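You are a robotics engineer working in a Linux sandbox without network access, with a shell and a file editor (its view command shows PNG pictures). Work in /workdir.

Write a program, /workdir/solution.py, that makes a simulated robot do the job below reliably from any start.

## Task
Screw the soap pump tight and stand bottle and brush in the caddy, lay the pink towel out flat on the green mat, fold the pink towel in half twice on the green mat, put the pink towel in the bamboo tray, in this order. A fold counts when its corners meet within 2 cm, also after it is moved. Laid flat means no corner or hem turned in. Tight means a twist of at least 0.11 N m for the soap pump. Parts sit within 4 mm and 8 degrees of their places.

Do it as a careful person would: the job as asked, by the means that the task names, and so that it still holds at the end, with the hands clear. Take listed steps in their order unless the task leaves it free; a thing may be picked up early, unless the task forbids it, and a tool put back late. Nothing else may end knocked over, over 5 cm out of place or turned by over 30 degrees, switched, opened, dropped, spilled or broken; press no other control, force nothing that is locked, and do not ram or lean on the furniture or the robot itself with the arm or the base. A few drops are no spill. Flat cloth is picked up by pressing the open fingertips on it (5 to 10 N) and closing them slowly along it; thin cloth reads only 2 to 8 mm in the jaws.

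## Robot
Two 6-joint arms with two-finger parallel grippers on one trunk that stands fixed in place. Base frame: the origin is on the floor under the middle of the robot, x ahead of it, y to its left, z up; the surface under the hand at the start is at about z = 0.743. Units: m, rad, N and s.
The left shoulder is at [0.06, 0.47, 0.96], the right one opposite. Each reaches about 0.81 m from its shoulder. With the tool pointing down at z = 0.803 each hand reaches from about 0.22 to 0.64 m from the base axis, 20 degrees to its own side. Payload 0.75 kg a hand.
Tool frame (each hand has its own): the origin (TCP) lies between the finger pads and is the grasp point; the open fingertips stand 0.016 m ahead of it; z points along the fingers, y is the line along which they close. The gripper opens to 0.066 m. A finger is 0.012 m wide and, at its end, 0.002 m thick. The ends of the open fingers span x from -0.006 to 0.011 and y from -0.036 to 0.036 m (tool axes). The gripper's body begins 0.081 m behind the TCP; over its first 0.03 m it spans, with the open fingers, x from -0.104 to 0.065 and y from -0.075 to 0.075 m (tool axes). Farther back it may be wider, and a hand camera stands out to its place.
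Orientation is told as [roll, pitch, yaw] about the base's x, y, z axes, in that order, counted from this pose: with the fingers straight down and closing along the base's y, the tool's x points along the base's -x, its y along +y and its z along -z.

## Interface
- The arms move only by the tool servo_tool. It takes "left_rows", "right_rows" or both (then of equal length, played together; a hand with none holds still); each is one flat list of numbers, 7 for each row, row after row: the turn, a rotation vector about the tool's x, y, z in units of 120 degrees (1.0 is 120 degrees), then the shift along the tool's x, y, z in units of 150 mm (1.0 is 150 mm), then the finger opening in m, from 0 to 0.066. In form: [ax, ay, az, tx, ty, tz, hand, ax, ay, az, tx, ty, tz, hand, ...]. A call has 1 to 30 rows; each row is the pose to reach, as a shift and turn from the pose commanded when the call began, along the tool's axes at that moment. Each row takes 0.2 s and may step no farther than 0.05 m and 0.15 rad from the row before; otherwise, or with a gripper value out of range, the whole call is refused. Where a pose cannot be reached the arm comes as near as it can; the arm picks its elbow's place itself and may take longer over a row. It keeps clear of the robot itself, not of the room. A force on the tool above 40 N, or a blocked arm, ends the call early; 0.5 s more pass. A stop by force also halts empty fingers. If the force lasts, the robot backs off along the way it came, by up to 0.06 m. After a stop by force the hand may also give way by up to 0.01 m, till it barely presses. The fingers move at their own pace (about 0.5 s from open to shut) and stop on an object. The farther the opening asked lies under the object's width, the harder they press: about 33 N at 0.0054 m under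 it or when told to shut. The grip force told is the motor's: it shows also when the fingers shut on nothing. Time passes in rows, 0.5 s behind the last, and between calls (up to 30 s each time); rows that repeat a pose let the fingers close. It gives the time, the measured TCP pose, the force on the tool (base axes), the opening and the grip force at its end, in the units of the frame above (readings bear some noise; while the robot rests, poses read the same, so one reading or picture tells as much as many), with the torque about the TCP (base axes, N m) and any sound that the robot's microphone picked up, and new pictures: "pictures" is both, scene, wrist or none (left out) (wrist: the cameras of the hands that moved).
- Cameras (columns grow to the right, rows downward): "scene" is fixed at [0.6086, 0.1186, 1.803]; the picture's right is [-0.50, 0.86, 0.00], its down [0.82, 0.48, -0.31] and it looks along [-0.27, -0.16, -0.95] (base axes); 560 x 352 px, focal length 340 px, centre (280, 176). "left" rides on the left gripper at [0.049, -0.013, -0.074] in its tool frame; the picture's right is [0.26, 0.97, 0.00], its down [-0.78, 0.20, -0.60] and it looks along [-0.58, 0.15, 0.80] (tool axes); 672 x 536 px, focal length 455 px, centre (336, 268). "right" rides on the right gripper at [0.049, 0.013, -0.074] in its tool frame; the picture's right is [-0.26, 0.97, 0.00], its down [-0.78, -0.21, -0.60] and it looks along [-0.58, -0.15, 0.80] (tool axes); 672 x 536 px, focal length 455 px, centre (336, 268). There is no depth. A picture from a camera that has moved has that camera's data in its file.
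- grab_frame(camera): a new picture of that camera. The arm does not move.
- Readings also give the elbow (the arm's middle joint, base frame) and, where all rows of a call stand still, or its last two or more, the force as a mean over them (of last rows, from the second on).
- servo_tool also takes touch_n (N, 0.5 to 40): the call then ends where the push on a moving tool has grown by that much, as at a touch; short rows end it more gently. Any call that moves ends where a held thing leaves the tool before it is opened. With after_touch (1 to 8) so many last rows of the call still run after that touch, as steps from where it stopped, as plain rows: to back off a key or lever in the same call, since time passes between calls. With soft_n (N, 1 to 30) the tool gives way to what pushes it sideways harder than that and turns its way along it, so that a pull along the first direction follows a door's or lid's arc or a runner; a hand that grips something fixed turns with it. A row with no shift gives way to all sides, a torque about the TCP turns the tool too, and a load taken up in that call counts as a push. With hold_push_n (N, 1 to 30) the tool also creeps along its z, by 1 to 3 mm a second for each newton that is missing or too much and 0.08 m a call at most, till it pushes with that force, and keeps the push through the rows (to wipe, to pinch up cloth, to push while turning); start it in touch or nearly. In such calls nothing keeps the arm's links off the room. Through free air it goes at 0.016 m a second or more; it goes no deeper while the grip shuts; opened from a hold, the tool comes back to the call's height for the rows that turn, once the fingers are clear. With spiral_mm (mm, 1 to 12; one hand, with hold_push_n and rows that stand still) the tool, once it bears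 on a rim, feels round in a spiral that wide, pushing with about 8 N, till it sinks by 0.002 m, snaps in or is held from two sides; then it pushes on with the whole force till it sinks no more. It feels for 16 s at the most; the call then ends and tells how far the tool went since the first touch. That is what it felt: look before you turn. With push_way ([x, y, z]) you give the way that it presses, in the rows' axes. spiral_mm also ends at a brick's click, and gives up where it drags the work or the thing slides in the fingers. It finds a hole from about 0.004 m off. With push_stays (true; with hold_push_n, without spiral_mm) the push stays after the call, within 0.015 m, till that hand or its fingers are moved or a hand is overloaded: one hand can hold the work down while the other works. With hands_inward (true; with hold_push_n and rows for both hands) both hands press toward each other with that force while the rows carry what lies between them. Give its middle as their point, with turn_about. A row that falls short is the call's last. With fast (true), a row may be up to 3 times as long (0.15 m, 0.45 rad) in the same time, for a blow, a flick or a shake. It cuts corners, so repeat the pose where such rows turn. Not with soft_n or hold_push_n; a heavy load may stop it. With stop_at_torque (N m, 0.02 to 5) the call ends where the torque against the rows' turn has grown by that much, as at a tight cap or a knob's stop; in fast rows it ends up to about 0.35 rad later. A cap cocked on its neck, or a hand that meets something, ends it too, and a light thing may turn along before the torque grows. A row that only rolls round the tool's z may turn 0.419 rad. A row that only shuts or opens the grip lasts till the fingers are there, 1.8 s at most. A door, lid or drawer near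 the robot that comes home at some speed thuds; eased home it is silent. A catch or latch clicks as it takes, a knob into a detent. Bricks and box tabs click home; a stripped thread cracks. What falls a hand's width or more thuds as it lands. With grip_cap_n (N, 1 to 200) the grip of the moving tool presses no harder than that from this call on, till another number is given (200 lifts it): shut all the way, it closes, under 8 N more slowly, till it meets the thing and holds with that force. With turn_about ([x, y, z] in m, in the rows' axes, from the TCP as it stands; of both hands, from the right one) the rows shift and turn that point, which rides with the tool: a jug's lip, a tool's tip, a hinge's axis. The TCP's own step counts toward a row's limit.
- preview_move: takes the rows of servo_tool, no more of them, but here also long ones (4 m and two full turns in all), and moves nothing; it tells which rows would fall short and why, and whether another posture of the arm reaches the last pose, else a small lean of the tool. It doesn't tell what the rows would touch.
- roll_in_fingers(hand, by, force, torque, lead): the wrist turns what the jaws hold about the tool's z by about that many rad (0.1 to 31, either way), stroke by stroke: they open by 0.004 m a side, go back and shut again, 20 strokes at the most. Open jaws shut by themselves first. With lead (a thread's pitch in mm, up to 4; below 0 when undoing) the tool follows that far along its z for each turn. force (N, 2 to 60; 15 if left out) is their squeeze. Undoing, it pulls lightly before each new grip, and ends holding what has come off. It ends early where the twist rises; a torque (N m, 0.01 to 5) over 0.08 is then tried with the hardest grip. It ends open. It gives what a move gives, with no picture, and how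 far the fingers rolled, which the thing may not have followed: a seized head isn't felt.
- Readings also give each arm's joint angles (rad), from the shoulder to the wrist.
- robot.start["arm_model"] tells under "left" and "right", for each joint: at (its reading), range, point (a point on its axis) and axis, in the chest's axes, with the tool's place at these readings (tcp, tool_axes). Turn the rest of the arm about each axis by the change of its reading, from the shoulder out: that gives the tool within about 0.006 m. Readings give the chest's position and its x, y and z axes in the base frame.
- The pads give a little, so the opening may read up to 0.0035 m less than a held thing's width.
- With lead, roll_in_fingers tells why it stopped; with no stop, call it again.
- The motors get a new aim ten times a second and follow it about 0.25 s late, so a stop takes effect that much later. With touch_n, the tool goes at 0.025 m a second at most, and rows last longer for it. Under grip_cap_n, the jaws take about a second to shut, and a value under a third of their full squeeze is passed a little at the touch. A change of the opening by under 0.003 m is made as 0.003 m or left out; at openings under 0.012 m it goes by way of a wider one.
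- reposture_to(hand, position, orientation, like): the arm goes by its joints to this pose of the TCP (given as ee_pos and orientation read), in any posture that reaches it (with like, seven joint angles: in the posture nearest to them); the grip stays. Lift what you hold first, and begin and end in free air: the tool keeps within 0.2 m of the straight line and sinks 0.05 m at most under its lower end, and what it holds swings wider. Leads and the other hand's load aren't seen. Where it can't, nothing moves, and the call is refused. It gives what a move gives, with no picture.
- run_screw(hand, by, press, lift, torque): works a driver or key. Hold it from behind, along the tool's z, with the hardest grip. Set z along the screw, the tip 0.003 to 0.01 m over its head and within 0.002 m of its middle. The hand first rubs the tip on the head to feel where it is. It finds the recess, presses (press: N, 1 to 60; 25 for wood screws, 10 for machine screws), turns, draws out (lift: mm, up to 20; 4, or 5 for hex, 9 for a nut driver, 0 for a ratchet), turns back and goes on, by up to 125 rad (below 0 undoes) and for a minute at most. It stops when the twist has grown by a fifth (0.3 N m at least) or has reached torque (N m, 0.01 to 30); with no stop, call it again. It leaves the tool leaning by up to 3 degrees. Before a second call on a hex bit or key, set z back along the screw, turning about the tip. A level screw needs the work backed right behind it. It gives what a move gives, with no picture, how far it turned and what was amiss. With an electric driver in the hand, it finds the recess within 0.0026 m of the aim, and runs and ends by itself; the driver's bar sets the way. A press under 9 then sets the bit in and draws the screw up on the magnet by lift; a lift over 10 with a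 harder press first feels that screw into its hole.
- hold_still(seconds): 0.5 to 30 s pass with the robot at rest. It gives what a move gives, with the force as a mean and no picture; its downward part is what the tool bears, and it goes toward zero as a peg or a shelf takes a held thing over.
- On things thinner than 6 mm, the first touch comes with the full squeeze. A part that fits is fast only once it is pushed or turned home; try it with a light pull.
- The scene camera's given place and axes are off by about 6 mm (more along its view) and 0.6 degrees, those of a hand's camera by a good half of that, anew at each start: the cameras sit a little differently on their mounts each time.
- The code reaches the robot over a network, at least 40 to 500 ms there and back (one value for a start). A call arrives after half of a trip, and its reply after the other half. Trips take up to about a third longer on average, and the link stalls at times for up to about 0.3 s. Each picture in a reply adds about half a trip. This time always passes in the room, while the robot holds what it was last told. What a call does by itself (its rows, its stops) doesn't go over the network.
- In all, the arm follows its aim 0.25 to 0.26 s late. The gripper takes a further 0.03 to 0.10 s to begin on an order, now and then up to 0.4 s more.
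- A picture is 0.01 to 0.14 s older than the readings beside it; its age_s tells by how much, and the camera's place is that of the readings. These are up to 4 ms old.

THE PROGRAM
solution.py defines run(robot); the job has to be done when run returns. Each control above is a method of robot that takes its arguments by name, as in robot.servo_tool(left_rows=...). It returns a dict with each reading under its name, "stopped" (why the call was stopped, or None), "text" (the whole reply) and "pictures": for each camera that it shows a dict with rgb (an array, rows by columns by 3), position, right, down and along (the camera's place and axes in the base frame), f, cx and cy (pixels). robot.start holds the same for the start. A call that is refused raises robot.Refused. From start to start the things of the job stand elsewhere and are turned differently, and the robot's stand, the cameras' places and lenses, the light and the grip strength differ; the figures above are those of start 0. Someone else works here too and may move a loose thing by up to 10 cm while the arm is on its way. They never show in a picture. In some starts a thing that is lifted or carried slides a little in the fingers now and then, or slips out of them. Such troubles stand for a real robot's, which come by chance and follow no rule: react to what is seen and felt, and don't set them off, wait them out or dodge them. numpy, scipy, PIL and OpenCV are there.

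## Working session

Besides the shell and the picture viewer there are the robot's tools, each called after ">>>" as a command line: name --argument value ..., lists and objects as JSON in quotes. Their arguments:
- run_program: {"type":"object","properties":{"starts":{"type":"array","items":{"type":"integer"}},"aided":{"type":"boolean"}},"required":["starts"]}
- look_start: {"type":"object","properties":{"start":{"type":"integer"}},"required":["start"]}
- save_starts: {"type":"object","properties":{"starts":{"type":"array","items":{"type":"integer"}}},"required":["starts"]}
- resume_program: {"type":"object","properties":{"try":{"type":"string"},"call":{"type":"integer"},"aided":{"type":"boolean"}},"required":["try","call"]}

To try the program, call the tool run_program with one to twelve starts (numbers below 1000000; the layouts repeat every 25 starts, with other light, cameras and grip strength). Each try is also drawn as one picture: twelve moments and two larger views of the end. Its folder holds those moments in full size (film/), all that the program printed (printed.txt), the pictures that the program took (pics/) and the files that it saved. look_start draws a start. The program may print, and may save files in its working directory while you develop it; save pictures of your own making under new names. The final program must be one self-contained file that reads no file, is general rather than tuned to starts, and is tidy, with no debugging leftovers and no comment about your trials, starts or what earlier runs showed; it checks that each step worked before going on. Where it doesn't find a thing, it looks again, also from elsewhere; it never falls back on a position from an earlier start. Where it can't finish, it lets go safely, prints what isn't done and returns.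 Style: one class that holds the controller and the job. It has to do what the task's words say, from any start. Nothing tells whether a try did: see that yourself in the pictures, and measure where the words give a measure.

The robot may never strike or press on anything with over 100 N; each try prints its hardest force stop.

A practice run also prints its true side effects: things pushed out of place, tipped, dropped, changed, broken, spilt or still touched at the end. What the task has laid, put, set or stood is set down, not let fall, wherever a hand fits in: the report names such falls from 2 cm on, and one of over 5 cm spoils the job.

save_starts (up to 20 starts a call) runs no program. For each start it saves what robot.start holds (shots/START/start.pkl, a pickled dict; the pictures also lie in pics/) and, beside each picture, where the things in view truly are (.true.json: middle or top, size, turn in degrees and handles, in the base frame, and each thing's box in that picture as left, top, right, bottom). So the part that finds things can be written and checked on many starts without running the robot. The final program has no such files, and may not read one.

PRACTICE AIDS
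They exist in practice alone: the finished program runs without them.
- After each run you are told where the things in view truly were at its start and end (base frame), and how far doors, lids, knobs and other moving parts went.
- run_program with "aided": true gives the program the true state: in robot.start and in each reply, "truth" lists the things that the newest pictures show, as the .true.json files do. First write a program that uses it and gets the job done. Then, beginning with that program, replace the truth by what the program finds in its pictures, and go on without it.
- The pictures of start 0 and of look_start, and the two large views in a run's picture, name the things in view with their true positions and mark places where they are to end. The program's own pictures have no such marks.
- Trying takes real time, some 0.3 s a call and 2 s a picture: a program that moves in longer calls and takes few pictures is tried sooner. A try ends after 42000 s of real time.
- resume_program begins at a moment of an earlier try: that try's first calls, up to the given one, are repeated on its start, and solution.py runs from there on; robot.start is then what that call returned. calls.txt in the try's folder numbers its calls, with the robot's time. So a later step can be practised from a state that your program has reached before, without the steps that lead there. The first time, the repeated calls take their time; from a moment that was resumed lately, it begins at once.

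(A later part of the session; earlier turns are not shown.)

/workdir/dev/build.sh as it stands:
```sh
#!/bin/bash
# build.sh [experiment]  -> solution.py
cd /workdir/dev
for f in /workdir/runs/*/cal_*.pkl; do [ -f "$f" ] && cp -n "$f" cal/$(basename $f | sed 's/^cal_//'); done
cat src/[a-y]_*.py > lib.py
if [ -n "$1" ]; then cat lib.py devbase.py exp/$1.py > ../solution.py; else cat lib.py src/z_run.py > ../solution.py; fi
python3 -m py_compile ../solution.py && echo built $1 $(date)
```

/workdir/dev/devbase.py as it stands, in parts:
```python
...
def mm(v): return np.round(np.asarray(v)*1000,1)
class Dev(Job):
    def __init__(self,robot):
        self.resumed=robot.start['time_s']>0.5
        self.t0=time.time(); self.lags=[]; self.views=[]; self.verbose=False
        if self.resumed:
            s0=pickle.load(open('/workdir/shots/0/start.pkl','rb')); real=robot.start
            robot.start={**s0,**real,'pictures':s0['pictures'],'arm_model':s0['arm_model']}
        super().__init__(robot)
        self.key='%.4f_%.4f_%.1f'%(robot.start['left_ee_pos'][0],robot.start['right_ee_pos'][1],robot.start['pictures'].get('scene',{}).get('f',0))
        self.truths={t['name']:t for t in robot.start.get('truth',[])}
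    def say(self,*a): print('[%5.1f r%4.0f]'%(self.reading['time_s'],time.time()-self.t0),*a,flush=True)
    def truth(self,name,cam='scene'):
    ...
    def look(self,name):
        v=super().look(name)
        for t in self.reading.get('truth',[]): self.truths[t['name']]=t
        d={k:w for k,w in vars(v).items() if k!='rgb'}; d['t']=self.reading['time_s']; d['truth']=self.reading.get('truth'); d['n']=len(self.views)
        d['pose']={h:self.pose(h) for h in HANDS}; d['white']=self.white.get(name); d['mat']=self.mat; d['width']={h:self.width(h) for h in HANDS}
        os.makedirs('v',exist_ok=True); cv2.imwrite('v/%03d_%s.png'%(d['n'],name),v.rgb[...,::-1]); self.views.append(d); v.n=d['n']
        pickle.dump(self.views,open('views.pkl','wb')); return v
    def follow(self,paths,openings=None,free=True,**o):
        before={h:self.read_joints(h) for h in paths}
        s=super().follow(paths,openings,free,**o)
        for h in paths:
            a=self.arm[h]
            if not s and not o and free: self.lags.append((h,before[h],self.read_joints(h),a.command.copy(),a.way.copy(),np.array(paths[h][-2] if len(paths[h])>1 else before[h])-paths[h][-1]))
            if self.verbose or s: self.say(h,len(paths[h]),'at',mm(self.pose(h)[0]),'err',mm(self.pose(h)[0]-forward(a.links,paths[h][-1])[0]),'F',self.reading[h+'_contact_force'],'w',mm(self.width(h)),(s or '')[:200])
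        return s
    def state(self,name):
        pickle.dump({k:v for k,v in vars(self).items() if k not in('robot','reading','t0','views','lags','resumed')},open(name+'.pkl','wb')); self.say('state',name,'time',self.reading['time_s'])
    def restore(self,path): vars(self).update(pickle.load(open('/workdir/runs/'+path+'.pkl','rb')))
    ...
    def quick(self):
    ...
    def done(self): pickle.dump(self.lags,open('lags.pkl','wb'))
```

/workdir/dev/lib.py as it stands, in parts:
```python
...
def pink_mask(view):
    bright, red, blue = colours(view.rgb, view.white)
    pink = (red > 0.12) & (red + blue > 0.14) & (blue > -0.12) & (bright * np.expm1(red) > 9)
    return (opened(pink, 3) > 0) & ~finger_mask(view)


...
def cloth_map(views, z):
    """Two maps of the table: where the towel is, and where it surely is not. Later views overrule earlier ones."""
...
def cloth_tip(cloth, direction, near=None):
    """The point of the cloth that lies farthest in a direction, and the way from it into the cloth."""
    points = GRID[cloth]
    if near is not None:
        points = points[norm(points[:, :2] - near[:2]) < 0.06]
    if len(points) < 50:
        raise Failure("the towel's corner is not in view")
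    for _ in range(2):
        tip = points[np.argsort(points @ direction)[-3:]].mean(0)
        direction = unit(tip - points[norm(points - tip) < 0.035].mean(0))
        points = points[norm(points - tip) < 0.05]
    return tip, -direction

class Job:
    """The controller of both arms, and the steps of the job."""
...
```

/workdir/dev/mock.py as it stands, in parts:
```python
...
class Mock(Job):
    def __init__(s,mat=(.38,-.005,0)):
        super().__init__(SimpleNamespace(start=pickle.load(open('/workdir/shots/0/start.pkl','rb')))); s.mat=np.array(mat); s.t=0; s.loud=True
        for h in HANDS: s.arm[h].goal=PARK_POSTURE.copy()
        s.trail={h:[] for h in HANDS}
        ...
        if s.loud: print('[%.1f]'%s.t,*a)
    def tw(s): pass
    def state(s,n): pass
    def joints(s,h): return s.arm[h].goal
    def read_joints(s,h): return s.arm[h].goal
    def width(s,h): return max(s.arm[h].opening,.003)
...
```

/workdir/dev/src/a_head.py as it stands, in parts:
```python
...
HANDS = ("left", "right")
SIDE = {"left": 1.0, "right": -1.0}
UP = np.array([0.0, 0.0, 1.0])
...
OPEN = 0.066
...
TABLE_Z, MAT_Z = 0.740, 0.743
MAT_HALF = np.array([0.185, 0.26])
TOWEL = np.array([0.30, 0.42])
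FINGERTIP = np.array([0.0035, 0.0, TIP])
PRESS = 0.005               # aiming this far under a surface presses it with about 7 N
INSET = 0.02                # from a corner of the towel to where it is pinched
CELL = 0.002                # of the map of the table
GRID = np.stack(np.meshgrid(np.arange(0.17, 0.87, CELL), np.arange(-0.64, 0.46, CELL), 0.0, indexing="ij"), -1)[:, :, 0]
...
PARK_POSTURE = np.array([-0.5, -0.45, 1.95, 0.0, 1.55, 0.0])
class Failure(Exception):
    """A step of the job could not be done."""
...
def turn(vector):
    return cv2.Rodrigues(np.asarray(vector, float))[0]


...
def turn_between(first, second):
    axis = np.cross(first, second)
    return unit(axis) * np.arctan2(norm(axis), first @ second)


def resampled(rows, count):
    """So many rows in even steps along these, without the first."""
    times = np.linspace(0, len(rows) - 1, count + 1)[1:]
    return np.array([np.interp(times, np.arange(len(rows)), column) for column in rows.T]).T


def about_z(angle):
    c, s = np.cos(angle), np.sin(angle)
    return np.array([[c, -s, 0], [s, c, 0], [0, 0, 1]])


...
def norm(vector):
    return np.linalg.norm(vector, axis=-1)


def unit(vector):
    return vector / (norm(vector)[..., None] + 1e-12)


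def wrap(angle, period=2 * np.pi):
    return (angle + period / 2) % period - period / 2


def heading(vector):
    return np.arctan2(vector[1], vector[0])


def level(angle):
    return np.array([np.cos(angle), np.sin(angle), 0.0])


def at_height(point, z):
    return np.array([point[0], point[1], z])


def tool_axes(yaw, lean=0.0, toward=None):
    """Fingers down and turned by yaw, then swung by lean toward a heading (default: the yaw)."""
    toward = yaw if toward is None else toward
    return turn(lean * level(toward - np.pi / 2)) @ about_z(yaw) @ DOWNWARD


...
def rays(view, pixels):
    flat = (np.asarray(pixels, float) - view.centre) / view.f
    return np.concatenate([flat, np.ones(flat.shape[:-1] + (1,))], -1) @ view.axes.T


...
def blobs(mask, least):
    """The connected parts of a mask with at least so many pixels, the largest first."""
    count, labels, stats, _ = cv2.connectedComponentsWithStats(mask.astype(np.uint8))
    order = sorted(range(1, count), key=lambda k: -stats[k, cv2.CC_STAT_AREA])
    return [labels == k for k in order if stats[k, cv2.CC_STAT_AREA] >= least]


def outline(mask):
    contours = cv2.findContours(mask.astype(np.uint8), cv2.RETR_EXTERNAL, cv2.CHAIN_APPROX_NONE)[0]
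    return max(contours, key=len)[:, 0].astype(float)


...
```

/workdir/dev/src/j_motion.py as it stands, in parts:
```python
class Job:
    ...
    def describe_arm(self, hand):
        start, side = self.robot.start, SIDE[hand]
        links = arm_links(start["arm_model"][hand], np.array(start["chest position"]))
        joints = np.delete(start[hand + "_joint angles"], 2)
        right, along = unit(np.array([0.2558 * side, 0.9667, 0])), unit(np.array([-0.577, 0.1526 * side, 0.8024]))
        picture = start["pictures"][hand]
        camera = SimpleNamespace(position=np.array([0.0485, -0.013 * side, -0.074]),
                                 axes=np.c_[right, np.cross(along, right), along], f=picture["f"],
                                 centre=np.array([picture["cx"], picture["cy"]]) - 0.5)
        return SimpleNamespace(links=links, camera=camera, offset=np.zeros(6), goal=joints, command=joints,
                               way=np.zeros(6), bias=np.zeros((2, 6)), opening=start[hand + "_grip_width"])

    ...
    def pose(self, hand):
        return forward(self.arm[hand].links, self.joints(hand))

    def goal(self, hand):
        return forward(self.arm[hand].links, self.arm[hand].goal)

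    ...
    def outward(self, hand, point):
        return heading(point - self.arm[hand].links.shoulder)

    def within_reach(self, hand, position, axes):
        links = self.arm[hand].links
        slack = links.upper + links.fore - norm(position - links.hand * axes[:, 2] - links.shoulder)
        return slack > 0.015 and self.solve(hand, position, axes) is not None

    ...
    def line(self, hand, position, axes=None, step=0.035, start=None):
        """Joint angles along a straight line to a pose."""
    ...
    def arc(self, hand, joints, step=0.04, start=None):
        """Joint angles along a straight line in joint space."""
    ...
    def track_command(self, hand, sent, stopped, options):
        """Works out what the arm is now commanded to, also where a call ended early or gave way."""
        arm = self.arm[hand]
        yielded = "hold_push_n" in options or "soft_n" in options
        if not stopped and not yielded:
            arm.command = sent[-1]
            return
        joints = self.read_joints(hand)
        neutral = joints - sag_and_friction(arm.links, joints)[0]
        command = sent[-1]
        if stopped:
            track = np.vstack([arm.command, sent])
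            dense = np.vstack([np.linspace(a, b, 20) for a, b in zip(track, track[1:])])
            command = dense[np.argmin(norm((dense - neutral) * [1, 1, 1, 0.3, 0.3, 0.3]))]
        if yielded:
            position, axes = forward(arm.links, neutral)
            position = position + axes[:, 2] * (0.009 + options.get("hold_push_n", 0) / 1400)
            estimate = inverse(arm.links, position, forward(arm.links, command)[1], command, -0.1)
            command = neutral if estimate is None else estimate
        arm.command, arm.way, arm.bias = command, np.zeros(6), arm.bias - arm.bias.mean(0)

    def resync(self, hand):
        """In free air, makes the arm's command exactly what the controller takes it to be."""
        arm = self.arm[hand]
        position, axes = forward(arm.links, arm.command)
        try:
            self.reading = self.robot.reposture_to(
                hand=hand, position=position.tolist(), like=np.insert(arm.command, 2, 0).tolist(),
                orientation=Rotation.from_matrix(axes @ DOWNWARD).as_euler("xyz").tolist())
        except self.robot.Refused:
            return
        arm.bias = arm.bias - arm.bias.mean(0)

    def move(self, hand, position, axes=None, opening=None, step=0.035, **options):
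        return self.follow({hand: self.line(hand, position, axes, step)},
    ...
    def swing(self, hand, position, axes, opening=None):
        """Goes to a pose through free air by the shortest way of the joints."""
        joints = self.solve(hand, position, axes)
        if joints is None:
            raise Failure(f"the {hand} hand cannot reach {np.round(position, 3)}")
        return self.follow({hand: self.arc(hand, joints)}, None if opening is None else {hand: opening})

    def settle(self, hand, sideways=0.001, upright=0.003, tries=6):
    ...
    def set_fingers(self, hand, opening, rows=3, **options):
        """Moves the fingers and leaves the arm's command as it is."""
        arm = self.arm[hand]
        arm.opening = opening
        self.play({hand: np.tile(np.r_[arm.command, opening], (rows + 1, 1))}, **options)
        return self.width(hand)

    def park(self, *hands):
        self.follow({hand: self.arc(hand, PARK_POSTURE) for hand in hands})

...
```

View /workdir/dev/m1.png

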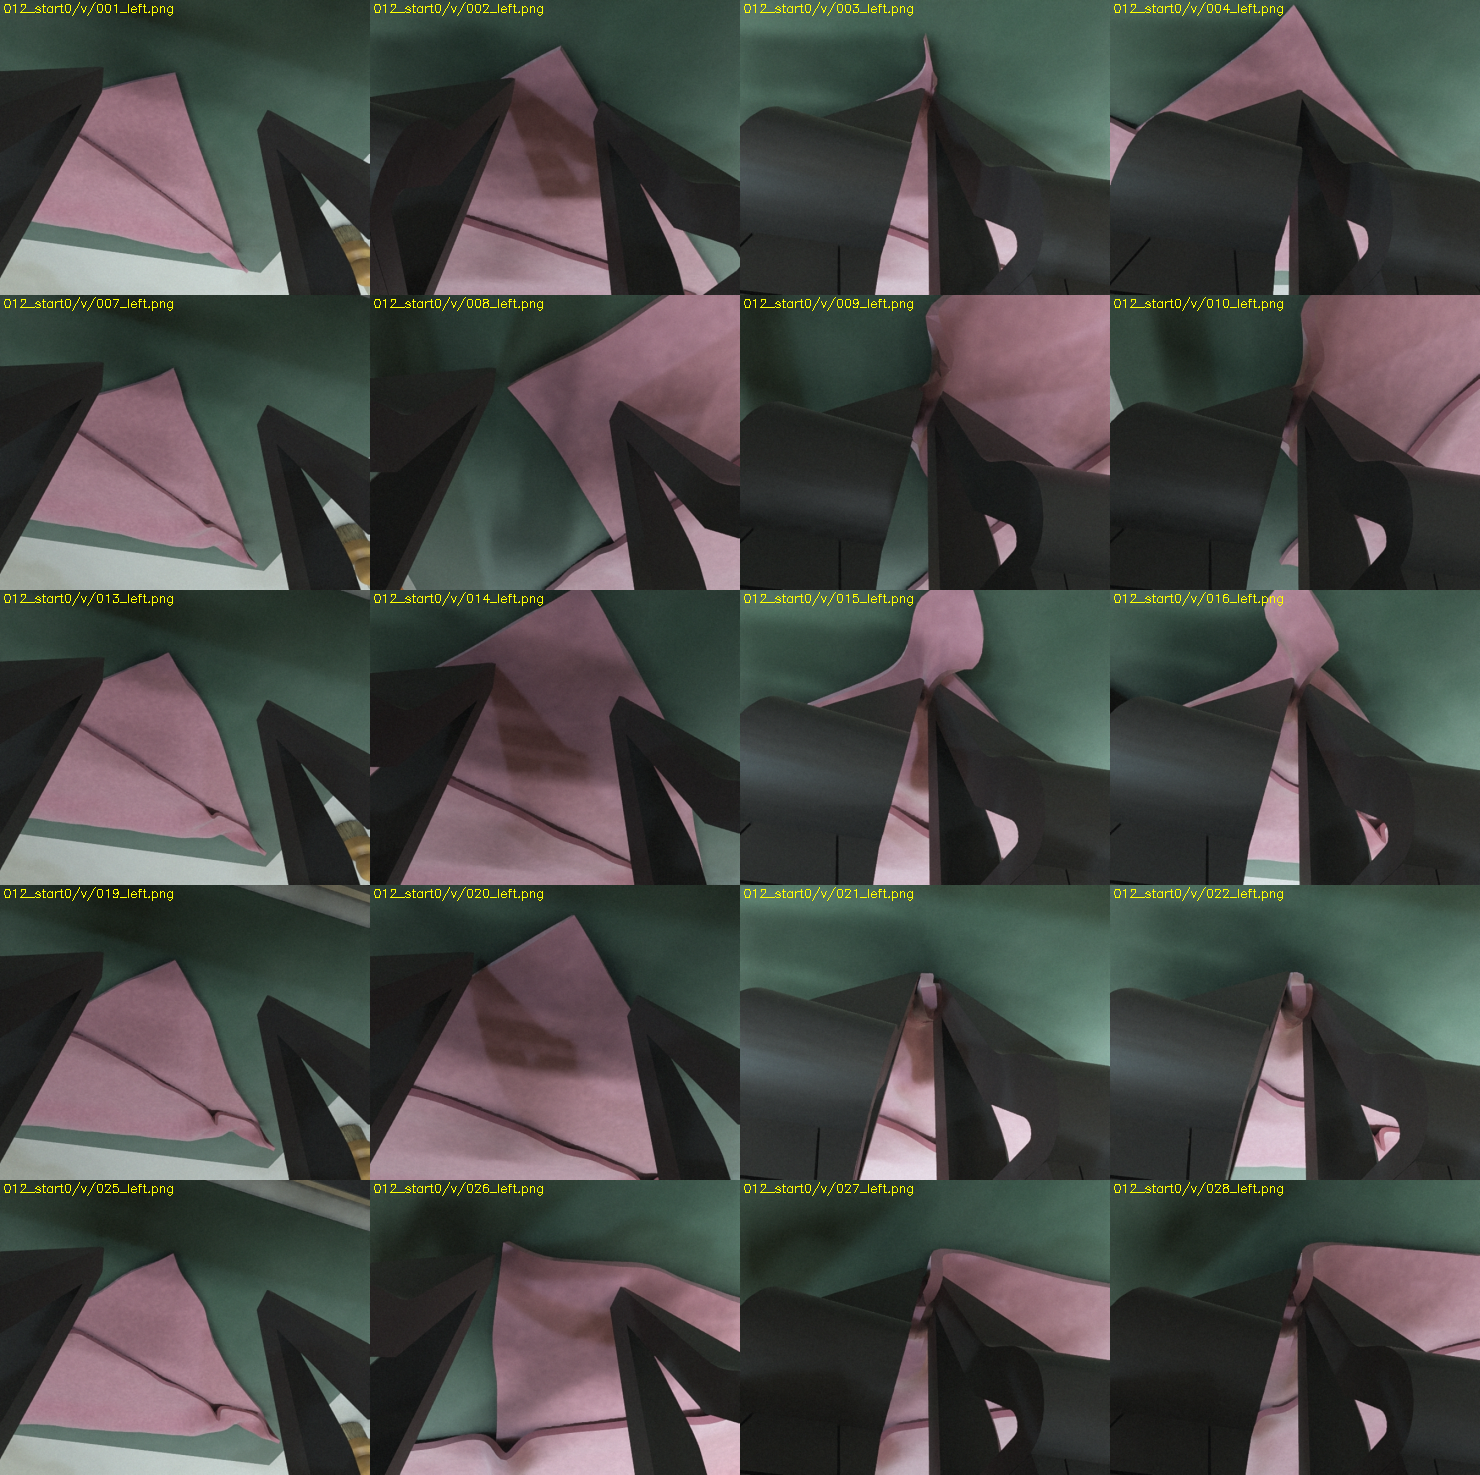

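```bash
cd /workdir
cat > dev/src/p_towel.py <<'E'

    # ------------------------------------------------------------ holding cloth

    def fingertip(self, hand):
        position, axes = self.goal(hand)
        return position + axes @ FINGERTIP

    def spin(self, hand):
        """How far the hand is rolled against the plane of its arm."""
        arm = self.arm[hand]
        return -arm.goal[5] * arm.links.sense[5] - arm.goal[3] * arm.links.sense[3] * np.cos(arm.goal[4])

    def easy_axes(self, hand, tip, spin):
        """The most upright tool that reaches a point with its fingertips."""
        out = self.outward(hand, tip)
        for lean in np.radians(np.arange(0, 120, 4)):
            axes = tool_axes(out + spin, lean, out)
            if self.within_reach(hand, tip - axes @ FINGERTIP, axes):
                return axes
        raise Failure(f"the {hand} hand cannot reach {np.round(tip, 3)}")

    def pinch_axes(self, hand, tip, closing, freedom=0.0, roll=0.0):
        """A tool that closes about along a heading; roll lowers the finger that lies toward that heading."""
        out, options = self.outward(hand, tip), []
        for lean in np.radians(np.arange(0, 53, 4)):
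            for off in np.linspace(-freedom, freedom, 9 if freedom else 1):
                yaw = out + wrap(closing + off - np.pi / 2 - out, np.pi)
                axes = turn(roll * level(closing + off + np.pi / 2)) @ tool_axes(yaw, lean)
                if all(self.within_reach(hand, tip + rise * UP - axes @ FINGERTIP, axes) for rise in (0, 0.04)):
                    options.append((lean + 0.7 * abs(off), axes))
        if not options:
            raise Failure(f"the {hand} hand cannot reach {np.round(tip, 3)}")
        return min(options, key=lambda option: option[0])[1]

    def trace(self, tips, axes=None, step=0.03, **options):
        """Leads the fingertips of one or both hands through lists of points, in step with each other."""
        legs = {hand: [] for hand in tips}
        for hand, points in tips.items():
            joints, spin = self.arm[hand].goal, self.spin(hand)
            for k, point in enumerate(points):
                frame = axes[hand][k] if axes else self.easy_axes(hand, point, spin)
                leg = np.array([joints] + self.line(hand, point - frame @ FINGERTIP, frame, step / 3, joints))
                legs[hand].append(leg)
                joints = leg[-1]
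        counts = [max(1, round(max(len(leg) - 1 for leg in both) / 3)) for both in zip(*legs.values())]
        return self.follow({hand: [row for leg, count in zip(legs[hand], counts) for row in resampled(leg, count)]
                            for hand in tips}, **options)

    def hover(self, hand, tip, axes, height=0.11):
        """Looks at a point of the table from just above, with the fingers open."""
        for lower in np.arange(0, height, 0.01):
            position = tip + (height - lower) * (0.3 * axes[:, 0] - axes[:, 2]) - axes @ FINGERTIP
            if self.within_reach(hand, position, axes):
                break
        self.swing(hand, position, axes, OPEN)
        return self.look(hand)

    def slide_fingers(self, ends, opening, rows, **options):
        """Moves the fingers steadily to an opening while the fingertips' middle goes to a point."""
        paths, openings = {}, {}
        for hand, end in ends.items():
            axes, first = self.goal(hand)[1], self.arm[hand].goal
            last = self.line(hand, end - axes @ FINGERTIP)[-1]
            paths[hand] = list(resampled(np.array([first, last]), rows)) + [last] * 2
            openings[hand] = np.r_[np.linspace(self.arm[hand].opening, opening, rows + 1)[1:], opening, opening]
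        return self.follow(paths, openings, free=False, **options)

    def pinch(self, grips, span=0.054, layers=1):
        """Presses the open fingertips on the cloth and closes them along it.

        A grip is (middle of the open fingertips, where they are to meet, tool axes)."""
        axes = {hand: [grip[2]] * 2 for hand, grip in grips.items()}
        rise = {hand: (LAYER * layers - PRESS + 0.005 * abs(frame[2, 0])) * UP for hand, (_, _, frame) in grips.items()}
        self.trace({hand: [grip[0] + rise[hand] + 0.045 * UP, grip[0] + rise[hand] + 0.02 * UP]
                    for hand, grip in grips.items()}, axes, openings=dict.fromkeys(grips, span))
        for _ in range(3):
            self.trace({hand: [grip[0] + rise[hand]] for hand, grip in grips.items()}, axes, 0.008, free=False)
            errors = {hand: self.pose(hand)[0][2] - self.goal(hand)[0][2] - PRESS for hand in grips}
            self.say("press", mm(list(errors.values())))
            rise = {hand: rise[hand] + errors[hand] * UP for hand in grips}
            if min(errors.values()) > -0.0025:
                break
        self.slide_fingers({hand: grip[1] + rise[hand] for hand, grip in grips.items()}, 0.0, 10)
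        self.trace({hand: [self.fingertip(hand) + 0.03 * UP] for hand in grips}, axes, 0.015)
        self.say("width", [mm(self.width(hand)) for hand in grips])
        return all(self.holds_cloth(hand) for hand in grips)

    def edge_grip(self, hand, edge, outward, span=0.054, roll=0.1, freedom=0.0):
        """A grip in which one finger holds the cloth down while the other sweeps its edge up against it."""
        edge = at_height(edge, MAT_Z)
        axes = self.pinch_axes(hand, edge, heading(outward), freedom, roll)
        across = axes[:, 1] * np.sign(axes[:, 1] @ outward)
        outer = edge + 0.006 * unit(at_height(across, 0))
        return outer - span / 2 * across - LAYER * UP, at_height(outer - span * across, MAT_Z) - 0.002 * UP, axes

    def holds_cloth(self, hand):
        return self.width(hand) > 0.001

    def watch(self, hand, target, distance, slant=0.4, bearing=None):
        """A picture of a target from a hand's camera, taken as steeply as the arm allows."""
        camera = self.arm[hand].camera
        bearing = self.outward(hand, target) if bearing is None else bearing
        for slant in np.arange(slant, 1.7, 0.05):
            ahead, axes = tool_axes(bearing, slant)[:, 2], tool_axes(bearing, slant - 0.62)
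            axes = turn(turn_between(axes @ camera.axes[:, 2], ahead)) @ axes
            position = target - distance * ahead - axes @ camera.position
            if self.within_reach(hand, position, axes):
                break
        self.swing(hand, position, axes, OPEN)
        return self.look(hand)

    def on_mat(self, x, y, z=0.0):
        return at_height(self.mat, MAT_Z) + about_z(self.mat[2]) @ [x, y, z]

    # ------------------------------------------------------------ spreading the towel

    def grab_heap(self):
        """Takes the towel anywhere. Returns the hand that holds it."""
        middle = GRID[cloth_map([self.look("scene")], MAT_Z + 0.02)[0]].mean(0) + MAT_Z * UP
        hand = "left" if middle[1] > 0.05 else "right"
        for attempt in range(3):
            cloth = cloth_map([self.watch(hand, middle, 0.42)], MAT_Z + 0.015)[0]
            depth = cv2.distanceTransform(cloth.astype(np.uint8), cv2.DIST_L2, 5) * CELL
            points = GRID[depth > min(0.03 + 0.015 * attempt, 0.8 * depth.max())]
            point = at_height(points[np.argmin(norm(points - self.on_mat(0, 0)))], MAT_Z)
            axes = self.pinch_axes(hand, point, self.outward(hand, point) + np.pi / 2, 0.4)
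            if self.pinch({hand: (point, point, axes)}, layers=2):
                return hand
        raise Failure("the towel could not be picked up")

    def hanging_length(self, hand, watcher):
        """Lifts the towel clear by one hand; the other's camera measures how far it hangs down."""
        side = SIDE[hand]
        top = np.array([0.35, 0.07 * side, 1.39])
        self.trace({hand: [(self.fingertip(hand) + top) / 2, top]}, step=0.045)
        view = self.watch(watcher, top - 0.4 * UP, 0.42, 1.42, 1.3 * side)
        parts = blobs(pink_mask(view), 500)
        if not parts or not self.holds_cloth(hand):
            raise Failure("the towel slipped from the fingers")
        ray, ahead = rays(view, outline(parts[0])), unit(at_height(top - view.position, 0))
        points = view.position + ray * ((top - view.position) @ ahead / (ray @ ahead))[:, None]
        return top[2] - points[:, 2].min()

    def take_lowest_corner(self, hand, taker, length):
        """Trails the hanging towel's lowest corner on the mat, where the other hand pinches it."""
        side = SIDE[hand]
        first = np.array([0.37, -0.03 * side, MAT_Z + length + 0.015])
        self.trace({hand: [first, first + [0, 0.25 * side, -0.19]]}, step=0.035)
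        spot = at_height(first + [0, 0.04 * side, 0], MAT_Z)
        for _ in range(3):
            view = self.watch(taker, spot, 0.33, 0.6, 1.3 * side)
            tip, inward = cloth_tip(cloth_map([view], MAT_Z + 0.005)[0], -side * level(np.pi / 2))
            self.say("corner", taker, mm(tip), inward)
            if self.variant % 2:
                point = at_height(tip + 0.025 * inward, MAT_Z)
                grip = point, point, self.pinch_axes(taker, point, heading(inward) + np.pi / 2, 0.6)
            else:
                grip = self.edge_grip(taker, tip + 0.005 * inward, -inward, freedom=0.3)
            if self.pinch({taker: grip}):
                return
        raise Failure("the towel's corner could not be picked up")

    def take_diagonal(self):
        """Passes the towel from hand to hand until they hold opposite corners."""
        hand = self.grab_heap()
        for turn_number in range(5):
            other = HANDS[hand == "left"]
            length = self.hanging_length(hand, other)
            self.say("length", length); self.tw()
            self.take_lowest_corner(hand, other, length)
            if turn_number and length > 0.45:
                return
            self.trace({other: [np.array([0.37, 0.05 * SIDE[other], 1.05])]}, step=0.045)
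            self.set_fingers(hand, OPEN)
            hand = other
        raise Failure("the towel's corners were not found")

    def lay_out(self, span, drop, x, y):
        """Lifts the towel taut between both hands and lays it down, ending with the hands at x, about y."""
        def point(hand, ahead, height, share=0.5):
            return self.on_mat(ahead, y + SIDE[hand] * span * share, height)

        start = x - drop - 0.03
        self.trace({hand: [point(hand, start + 0.1, drop + 0.06, 0.4), point(hand, start + 0.07, drop + 0.08),
                           point(hand, start + 0.02, drop + 0.02)] for hand in HANDS}, step=0.04)
        self.tw()
        self.trace({hand: [point(hand, x - 0.03, 0.035), point(hand, x, 0.018)] for hand in HANDS}, step=0.03)
        self.tw()

    def take_long_edge(self):
        """From opposite corners, the left hand changes to the corner that shares a long edge with the right's."""
        self.lay_out(norm(TOWEL) - (0.05 if self.variant % 2 else 0.075), 0.235, 0.12, -0.05)
        self.set_fingers("left", OPEN)
        self.trace({"left": [self.fingertip("left") + 0.15 * UP]}, step=0.045)
        spot = self.on_mat(-0.1, 0.03)
        for _ in range(3):
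            view = self.watch("left", spot, 0.33)
            tip, inward = cloth_tip(cloth_map([view], MAT_Z + 0.005)[0], level(np.radians(160)))
            self.say("flap", mm(tip), inward)
            if self.pinch({"left": self.edge_grip("left", tip + 0.005 * inward, -inward)}):
                return
        raise Failure("the towel's corner could not be picked up")
E
python3 - <<'E'
p='/workdir/dev/src/a_head.py'; s=open(p).read()
s=s.replace("TOWEL = np.array([0.30, 0.42])","TOWEL = np.array([0.28, 0.43])\nLAYER = 0.006               # thickness of the towel")
s=s.replace("INSET = 0.02                # from a corner of the towel to where it is pinched\n","")
open(p,'w').write(s)
p='/workdir/dev/src/j_motion.py'; s=open(p).read()
s=s.replace("way=np.zeros(6), bias=np.zeros((2, 6)), opening","way=np.zeros(6), bias=np.zeros((2, 6)), sure=False, opening")
s=s.replace("""        arm.command, arm.way, arm.bias = command, np.zeros(6), arm.bias - arm.bias.mean(0)
""","""        arm.command, arm.way, arm.bias, arm.sure = command, np.zeros(6), arm.bias - arm.bias.mean(0), False
""")
s=s.replace("""            return
        arm.bias = arm.bias - arm.bias.mean(0)
""","""            return
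        arm.bias, arm.sure = arm.bias - arm.bias.mean(0), True
""")
s=s.replace("""        return self.follow({hand: self.arc(hand, joints)}, None if opening is None else {hand: opening})
""","""        for _ in range(2):
            stopped = self.follow({hand: self.arc(hand, joints)}, None if opening is None else {hand: opening})
            if self.arm[hand].sure:
                break
            self.resync(hand)
        return stopped
""")
open(p,'w').write(s)
p='/workdir/dev/devbase.py'; s=open(p).read()
s=s.replace("        super().__init__(robot)\n","        super().__init__(robot)\n        try: self.variant=int(os.getcwd().split('start')[-1])\n        except Exception: self.variant=0\n")
s=s.replace("if k not in('robot',","if k not in('variant','robot',")
open(p,'w').write(s)
p='/workdir/dev/mock.py'; s=open(p).read()
s=s.replace("s.t=0;","s.t=0; s.variant=0;").replace("s.arm[h].goal=PARK_POSTURE.copy()","s.arm[h].goal=PARK_POSTURE.copy(); s.arm[h].sure=True")
s=s.replace("    def tw(s): pass","    def tw(s): return {'own_corners':[s.on_mat(x,y-.02) for x in(-.14,.14) for y in (-.215,.215)]}")
s=s.replace("    def read_joints","    def pose(s,h): p,R=s.goal(h); return p+.005*UP,R\n    def read_joints")
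open(p,'w').write(s)
E
cat > dev/exp/tw3.py <<'E'
X,Y=level(0),level(np.pi/2)
def corners(j):
    c=np.array(j.tw()['own_corners']); c[:,2]=MAT_Z; m=c.mean(0)
    return {(sx,h):c[np.argmax((c-m)@[sx*1.5,SIDE[h],0])] for sx in(-1,1) for h in HANDS}
def let_go(j,shift,opening=.05):
    j.slide_fingers({h:j.fingertip(h)+d for h,d in shift.items()},opening,4)
    j.trace({h:[j.fingertip(h)+.12*UP] for h in shift},{h:[j.goal(h)[1]] for h in shift} if all(j.within_reach(h,j.goal(h)[0]+.12*UP,j.goal(h)[1]) for h in shift) else None,step=.04)
def flat(j):
    j.take_diagonal(); j.take_long_edge()
    j.lay_out(TOWEL[1]-.06,.26,.14-.03,-.02); j.look('left'); j.look('right')
    let_go(j,{h:.02*unit(X+SIDE[h]*Y) for h in HANDS})
    j.tw(); j.look('left'); j.look('right'); j.state('flat')
def fold1(j,kind):
    c=corners(j); grips={}; outs={}; ends={}
    for h in HANDS:
        s=SIDE[h]
        if kind==0: out=s*Y; e=c[1,h]-.012*X
        if kind==1: out=X; e=c[1,h]-.015*s*Y
        if kind==2: out=unit(X+s*Y); e=c[1,h]-.005*out
        grips[h]=j.edge_grip(h,e,out); d=grips[h][1]-c[1,h]
        ends[h]=at_height(c[-1,h]+[abs(d[0])+[.02,.005,.01][kind],d[1],0],MAT_Z); outs[h]=.02*out*[-1,1,1]
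    j.say('fold1',kind,j.pinch(grips))
    p={h:j.fingertip(h) for h in HANDS}; H=(p['left']-ends['left'])[0]/2
    j.trace({h:[p[h]+(ends[h]-p[h])*.25+.07*UP,at_height((p[h]+ends[h])/2,MAT_Z+H+.01),ends[h]+.04*X+.06*UP] for h in HANDS},{h:[grips[h][2],grips[h][2],j.pinch_axes(h,ends[h],heading(grips[h][2][:,1]))] for h in HANDS},step=.025)
    j.look('left'); j.look('right'); j.tw()
    j.trace({h:[ends[h]+.026*UP] for h in HANDS},{h:[j.goal(h)[1]] for h in HANDS},step=.02); j.tw(); j.look('left'); j.look('right')
    let_go(j,outs); j.tw(); j.look('left'); j.look('right'); j.state('fold1')
def fold2(j,roll):
    c=np.array(j.tw()['own_corners']); c=c[np.argsort(c[:,1])]; h='right'
    e=c[:2].mean(0)+.06*X; e[1]=c[:2,1].min(); j.park('left')
    g=j.edge_grip(h,e,-Y,roll=roll); j.hover(h,g[1],g[2]); j.say('fold2',roll,j.pinch({h:g})); j.look(h)
    p=j.fingertip(h); R=j.pinch_axes(h,p,-np.pi/2)
    j.trace({h:[p+.1*UP,at_height(p,MAT_Z+.2)]},{h:[g[2],R]},step=.025); j.watch('left',j.on_mat(-.07,0),.4,.8,-1.4)
    c=np.array(j.tw()['own_corners']); c=c[np.argsort(c[:,2])]; t=at_height(c[:2].mean(0)+.06*X-.045*Y,MAT_Z+.04)
    R=j.easy_axes(h,t,-j.outward(h,t))
    j.trace({h:[t-.05*Y+.07*UP,t]},{h:[R]*2},step=.025); j.tw(); j.look('left')
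    let_go(j,{h:.02*Y}); j.look(h); j.park(h); j.tw(); j.look('left'); j.state('fold2')
def run(robot):
    j=Dev(robot); j.quick()
    try:
        flat(j); fold1(j,j.variant%3); fold2(j,[.2,.7][j.variant//3%2])
    except Failure as e: j.say('FAIL',e)
    j.done()
E
dev/build.sh tw3
cat > /tmp/t.py <<'E'
import sys; sys.path.insert(0,'/workdir/dev')
from mock import *
exec(open('/workdir/dev/exp/tw3.py').read())
for k,mat in enumerate([(.38,-.005,0),(.43,.045,0),(.43,-.005,0),(.38,.045,0)]*2):
    j=Mock(mat); j.loud=k==1; j.variant=k
    heap=norm(GRID[...,:2]-[.68,-.23])<.08
    lib.cloth_map=lambda v,z:(heap,~heap)
    lib.pink_mask=lambda v:None; lib.blobs=lambda m,n:[1]; lib.outline=lambda m:np.array([[336,100.]])
    lib.cloth_tip=lambda c,d,n=None:(np.array([.37,0,0]),-d) if abs(d[1])>.9 else (j.on_mat(-.1,.03),level(-.2))
    flat(j); fold1(j,k%3)
    j.tw=lambda:{'own_corners':[j.on_mat(-.14,y) for y in (-.235,-.235,.195,.195)]}
    T=[[(-.235,0),(-.235,0),(.195,0),(.195,0)],[(.02,0),(.02,0),(-.2,.2),(-.2,.2)]]
    n=[0]
    def tw():
        n[0]+=1; return {'own_corners':[j.on_mat(-.14,y,z) for y,z in T[min(n[0]-1,1)]]}
    j.tw=tw; fold2(j,[.2,.7][k//3%2]); print(k,j.t)
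E
python3 /tmp/t.py | cut -c1-130 | grep -v "press\|width" | tail -90
```

```text
built tw3 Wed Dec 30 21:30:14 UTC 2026
0 142.40000000000006
[3.7] right 13 tip [ 510.4 -293.1 1006.8] lean 8 q [ 0.322  0.547  0.906  0.123  1.772 -0.113] maxstep 0.08
[6.8] right 10 tip [ 648.  -192.   771.7] lean 20 q [ 0.442  1.056  0.784  0.     0.953 -0.   ] maxstep 0.10
[8.1] right 3 tip [ 648.  -192.   751.7] lean 20 q [ 0.442  1.089  0.786  0.     0.917 -0.   ] maxstep 0.01
[11.2] right 12 tip [ 648.  -192.   751.7] lean 20 q [ 0.442  1.089  0.786  0.     0.917 -0.   ] maxstep 0.00
[12.3] right 2 tip [ 648.  -192.   781.7] lean 20 q [ 0.442  1.041  0.779  0.     0.972 -0.   ] maxstep 0.03
[16.2] right 16 tip [ 350.  -70. 1390.] lean 72 q [ 0.944  0.027  0.805  0.     1.053 -0.   ] maxstep 0.13
[20.5] left 18 tip [ 262.6  236.  1021.9] lean 46 q [ 0.413 -0.476  2.312  0.822  1.024 -1.373] maxstep 0.08
[20.9] length 0.5618968894101756
[24.4] right 14 tip [ 370.  -220.  1129.9] lean 0 q [ 0.679  0.21   1.003  0.     1.929 -0.   ] maxstep 0.11
[26.5] left 7 tip [329.5 127.2 923.2] lean 7 q [ 0.859  0.379  1.459  0.102  1.384 -0.551] maxstep 0.12
[26.9] corner left [370.   0.   0.] [-0. -1. -0.]
[29.2] left 8 tip [370.  -25.  764.3] lean 4 q [ 1.001  1.02   0.842  0.04   1.221 -0.583] maxstep 0.15
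[30.5] left 3 tip [370.  -25.  744.3] lean 4 q [ 1.001  1.053  0.846  0.041  1.185 -0.584] maxstep 0.01
[33.6] left 12 tip [370.  -25.  744.3] lean 4 q [ 1.001  1.053  0.846  0.041  1.185 -0.584] maxstep 0.00
[34.7] left 2 tip [370.  -25.  774.3] lean 4 q [ 1.001  1.004  0.837  0.04   1.241 -0.582] maxstep 0.03
[36.8] left 7 tip [ 370.   50. 1050.] lean 8 q [ 0.939  0.538  0.771 -0.001  1.693 -0.565] maxstep 0.11
[40.6] left 8 tip [ 350.   70. 1390.] lean 72 q [ 0.95   0.024  0.812 -0.007  1.049 -0.56 ] maxstep 0.11
[43.7] right 12 tip [ 262.6 -236.  1021.9] lean 46 q [ 0.413 -0.476  2.312  0.822  1.024 -1.373] maxstep 0.11
[44.1] length 0.5616796366716461
[47.6] left 14 tip [ 370.   220.  1129.7] lean 0 q [ 0.683  0.207  1.008 -0.     1.927 -0.559] maxstep 0.11
[49.7] right 7 tip [ 329.5 -127.2  923.2] lean 7 q [ 0.859  0.379  1.459  0.102  1.384 -0.551] maxstep 0.12
[50.1] corner right [370.   0.   0.] [0. 1. 0.]
[52.4] right 8 tip [370.   25.  764.3] lean 4 q [ 1.001  1.02   0.841  0.04   1.222 -0.583] maxstep 0.15
[53.7] right 3 tip [370.   25.  744.3] lean 4 q [ 1.001  1.053  0.845  0.041  1.185 -0.584] maxstep 0.01
[56.8] right 12 tip [370.   25.  744.3] lean 4 q [ 1.001  1.053  0.845  0.041  1.185 -0.584] maxstep 0.00
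[57.9] right 2 tip [370.   25.  774.3] lean 4 q [ 1.001  1.005  0.837  0.04   1.241 -0.582] maxstep 0.03
[61.2] left 13 tip [305.  226.6 998. ] lean 0 q [ 0.788 -0.025  1.754 -0.     1.413 -0.553] maxstep 0.18
[61.2] right 13 tip [ 305.  -236.6  998. ] lean 0 q [ 0.767 -0.048  1.78  -0.     1.409 -0.563] maxstep 0.18
[64.1] left 11 tip [550.  226.6 761. ] lean 0 q [ 0.465  0.916  1.06  -0.     1.166 -0.55 ] maxstep 0.19
[64.1] right 11 tip [ 550.  -236.6  761. ] lean 0 q [ 0.448  0.899  1.093 -0.     1.149 -0.56 ] maxstep 0.18
[67.1] left 4 tip [550.  226.6 911. ] lean 0 q [ 0.464  0.762  0.838 -0.     1.542 -0.547] maxstep 0.11
[69.4] left 8 tip [269.2 159.8 948. ] lean 15 q [ 0.915  0.268  1.563  0.111  1.546 -0.148] maxstep 0.09
[69.8] flap [330.  75. 743.] [ 0.98  -0.199  0.   ]
[72.3] left 9 tip [355.3  69.9 760.7] lean 6 q [ 0.97   0.704  1.486 -0.09   0.881 -0.745] maxstep 0.08
[73.6] left 3 tip [355.3  69.9 740.7] lean 6 q [ 0.97   0.745  1.487 -0.094  0.84  -0.74 ] maxstep 0.01
[76.7] left 12 tip [381.7  64.5 742. ] lean 6 q [ 0.933  0.797  1.376 -0.086  0.896 -0.786] maxstep 0.01
[77.8] left 2 tip [381.7  64.5 772. ] lean 6 q [ 0.933  0.74   1.371 -0.082  0.958 -0.793] maxstep 0.03
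[81.1] left 13 tip [ 270.  210. 1023.] lean 0 q [ 0.899 -0.073  1.725 -0.     1.49  -0.832] maxstep 0.18
[81.1] right 13 tip [ 270. -160. 1023.] lean 0 q [ 0.981  0.061  1.564  0.     1.516 -0.555] maxstep 0.19
[84.4] left 13 tip [540. 210. 761.] lean 0 q [ 0.501  0.909  1.074  0.     1.159 -0.828] maxstep 0.18
[84.4] right 13 tip [ 540. -160.  761.] lean 0 q [ 0.577  1.025  0.842  0.     1.275 -0.552] maxstep 0.22
[87.1] left 6 tip [554.1 224.1 761. ] lean 0 q [ 0.467  0.932  1.027  0.     1.182 -0.862] maxstep 0.01
[87.1] right 6 tip [ 554.1 -174.1  761. ] lean 0 q [ 0.543  1.049  0.793  0.     1.299 -0.586] maxstep 0.01
[88.4] left 3 tip [554.1 224.1 881. ] lean 0 q [ 0.467  0.794  0.879 -0.     1.468 -0.857] maxstep 0.11
[88.4] right 3 tip [ 554.1 -174.1  881. ] lean 4 q [ 0.543  0.847  0.781 -0.     1.444 -0.582] maxstep 0.08
[91.1] left 6 tip [549.1 225.  761. ] lean 7 q [ 0.429  0.966  0.965  0.11   1.274 -1.174] maxstep 0.06
[91.1] right 6 tip [ 549.1 -175.   762.4] lean 21 q [ 0.415  0.963  1.007  0.395  1.147 -1.298] maxstep 0.15
[92.4] left 3 tip [549.1 225.  741. ] lean 7 q [ 0.429  1.     0.967  0.111  1.238 -1.178] maxstep 0.01
[92.4] right 3 tip [ 549.1 -175.   742.4] lean 21 q [ 0.415  0.999  1.006  0.402  1.114 -1.313] maxstep 0.01
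[95.5] left 12 tip [522.3 225.  742.3] lean 7 q [ 0.45   0.904  1.158  0.117  1.142 -1.17 ] maxstep 0.02
[95.5] right 12 tip [ 522.3 -175.   743.7] lean 21 q [ 0.435  0.906  1.192  0.422  1.022 -1.337] maxstep 0.02
[96.6] left 2 tip [522.3 225.  772.3] lean 7 q [ 0.45   0.85   1.154  0.114  1.2   -1.162] maxstep 0.03
[96.6] right 2 tip [ 522.3 -175.   773.7] lean 21 q [ 0.435  0.851  1.191  0.409  1.074 -1.31 ] maxstep 0.03
[96.6] fold1 1 True
[99.1] left 9 tip [382.7 225.  803. ] lean 0 q [ 0.656  0.417  1.844 -0.     0.881 -0.914] maxstep 0.11
[99.1] right 9 tip [ 382.7 -175.   803. ] lean 0 q [ 0.747  0.5    1.695  0.     0.946 -0.824] maxstep 0.11
[101.2] left 3 tip [342.7 225.  769. ] lean 0 q [ 0.721  0.421  1.994 -0.     0.727 -0.85 ] maxstep 0.05
[101.2] right 3 tip [ 342.7 -175.   769. ] lean 0 q [ 0.813  0.5    1.843  0.     0.799 -0.758] maxstep 0.05
[103.9] left 6 tip [322.7 225.  769. ] lean 0 q [ 0.758  0.388  2.055 -0.     0.698 -0.813] maxstep 0.02
[103.9] right 6 tip [ 322.7 -175.   769. ] lean 0 q [ 0.849  0.469  1.902  0.     0.77  -0.722] maxstep 0.01
[105.2] left 3 tip [322.7 225.  889. ] lean 0 q [ 0.758  0.132  1.94   0.     1.069 -0.813] maxstep 0.13
[105.2] right 3 tip [ 322.7 -175.   889. ] lean 0 q [ 0.849  0.237  1.79   0.     1.114 -0.722] maxstep 0.12
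[109.9] left 16 tip [ 269.6  584.4 1061.5] lean 5 q [-0.5  -0.45  1.95  0.    1.55  0.  ] maxstep 0.08
[113.0] right 12 tip [ 317.  -164.9  848.8] lean 11 q [0.789 0.234 1.969 0.195 0.806 0.662] maxstep 0.12
[114.7] right 3 tip [ 350.  -169.5  763.4] lean 11 q [0.72  0.477 1.936 0.263 0.612 0.514] maxstep 0.09
[116.0] right 3 tip [ 350.  -169.5  743.4] lean 11 q [0.72  0.528 1.937 0.284 0.562 0.488] maxstep 0.02
[119.1] right 12 tip [ 350.  -143.1  742. ] lean 11 q [0.769 0.569 1.858 0.26  0.59  0.562] maxstep 0.01
[120.2] right 2 tip [ 350.  -143.1  772. ] lean 11 q [0.769 0.497 1.855 0.234 0.663 0.593] maxstep 0.04
[120.2] fold2 0.2 True
[122.7] right 7 tip [ 350.  -143.1  943. ] lean 0 q [ 0.839  0.306  1.496 -0.     1.34   0.839] maxstep 0.14
[126.6] left 16 tip [319.2 267.5 939.9] lean 12 q [ 0.534 -0.045  1.993  0.227  1.188 -1.051] maxstep 0.07
[129.7] right 10 tip [350.  20. 783.] lean 0 q [ 1.031  0.976  0.863 -0.     1.303  1.031] maxstep 0.09
[132.0] right 6 tip [350.  40. 783.] lean 0 q [1.049 1.079 0.659 0.    1.404 1.049] maxstep 0.05
[133.3] right 3 tip [350.  40. 903.] lean 8 q [1.048 0.81  0.782 0.001 1.41  1.043] maxstep 0.11
[139.4] right 25 tip [ 269.5 -584.4 1061.5] lean 5 q [-0.5  -0.45  1.95  0.    1.55  0.  ] maxstep 0.06
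1 139.80000000000004
2 142.60000000000005
3 141.40000000000003
4 146.60000000000008
5 139.40000000000003
6 142.60000000000005
7 139.20000000000005/workdir/dev/mock.py:25: RuntimeWarning: invalid value encountered in arccos
  P,R=s.goal(h); s.say(h,len(p)-1,'tip',mm(P+R@FINGERTIP),'lean %.0f'%np.degrees(np.arccos(-R[2,2])),'q',p[-1],'maxstep %.2f'%np.abs(np.diff(p,axis=0)).max())
```

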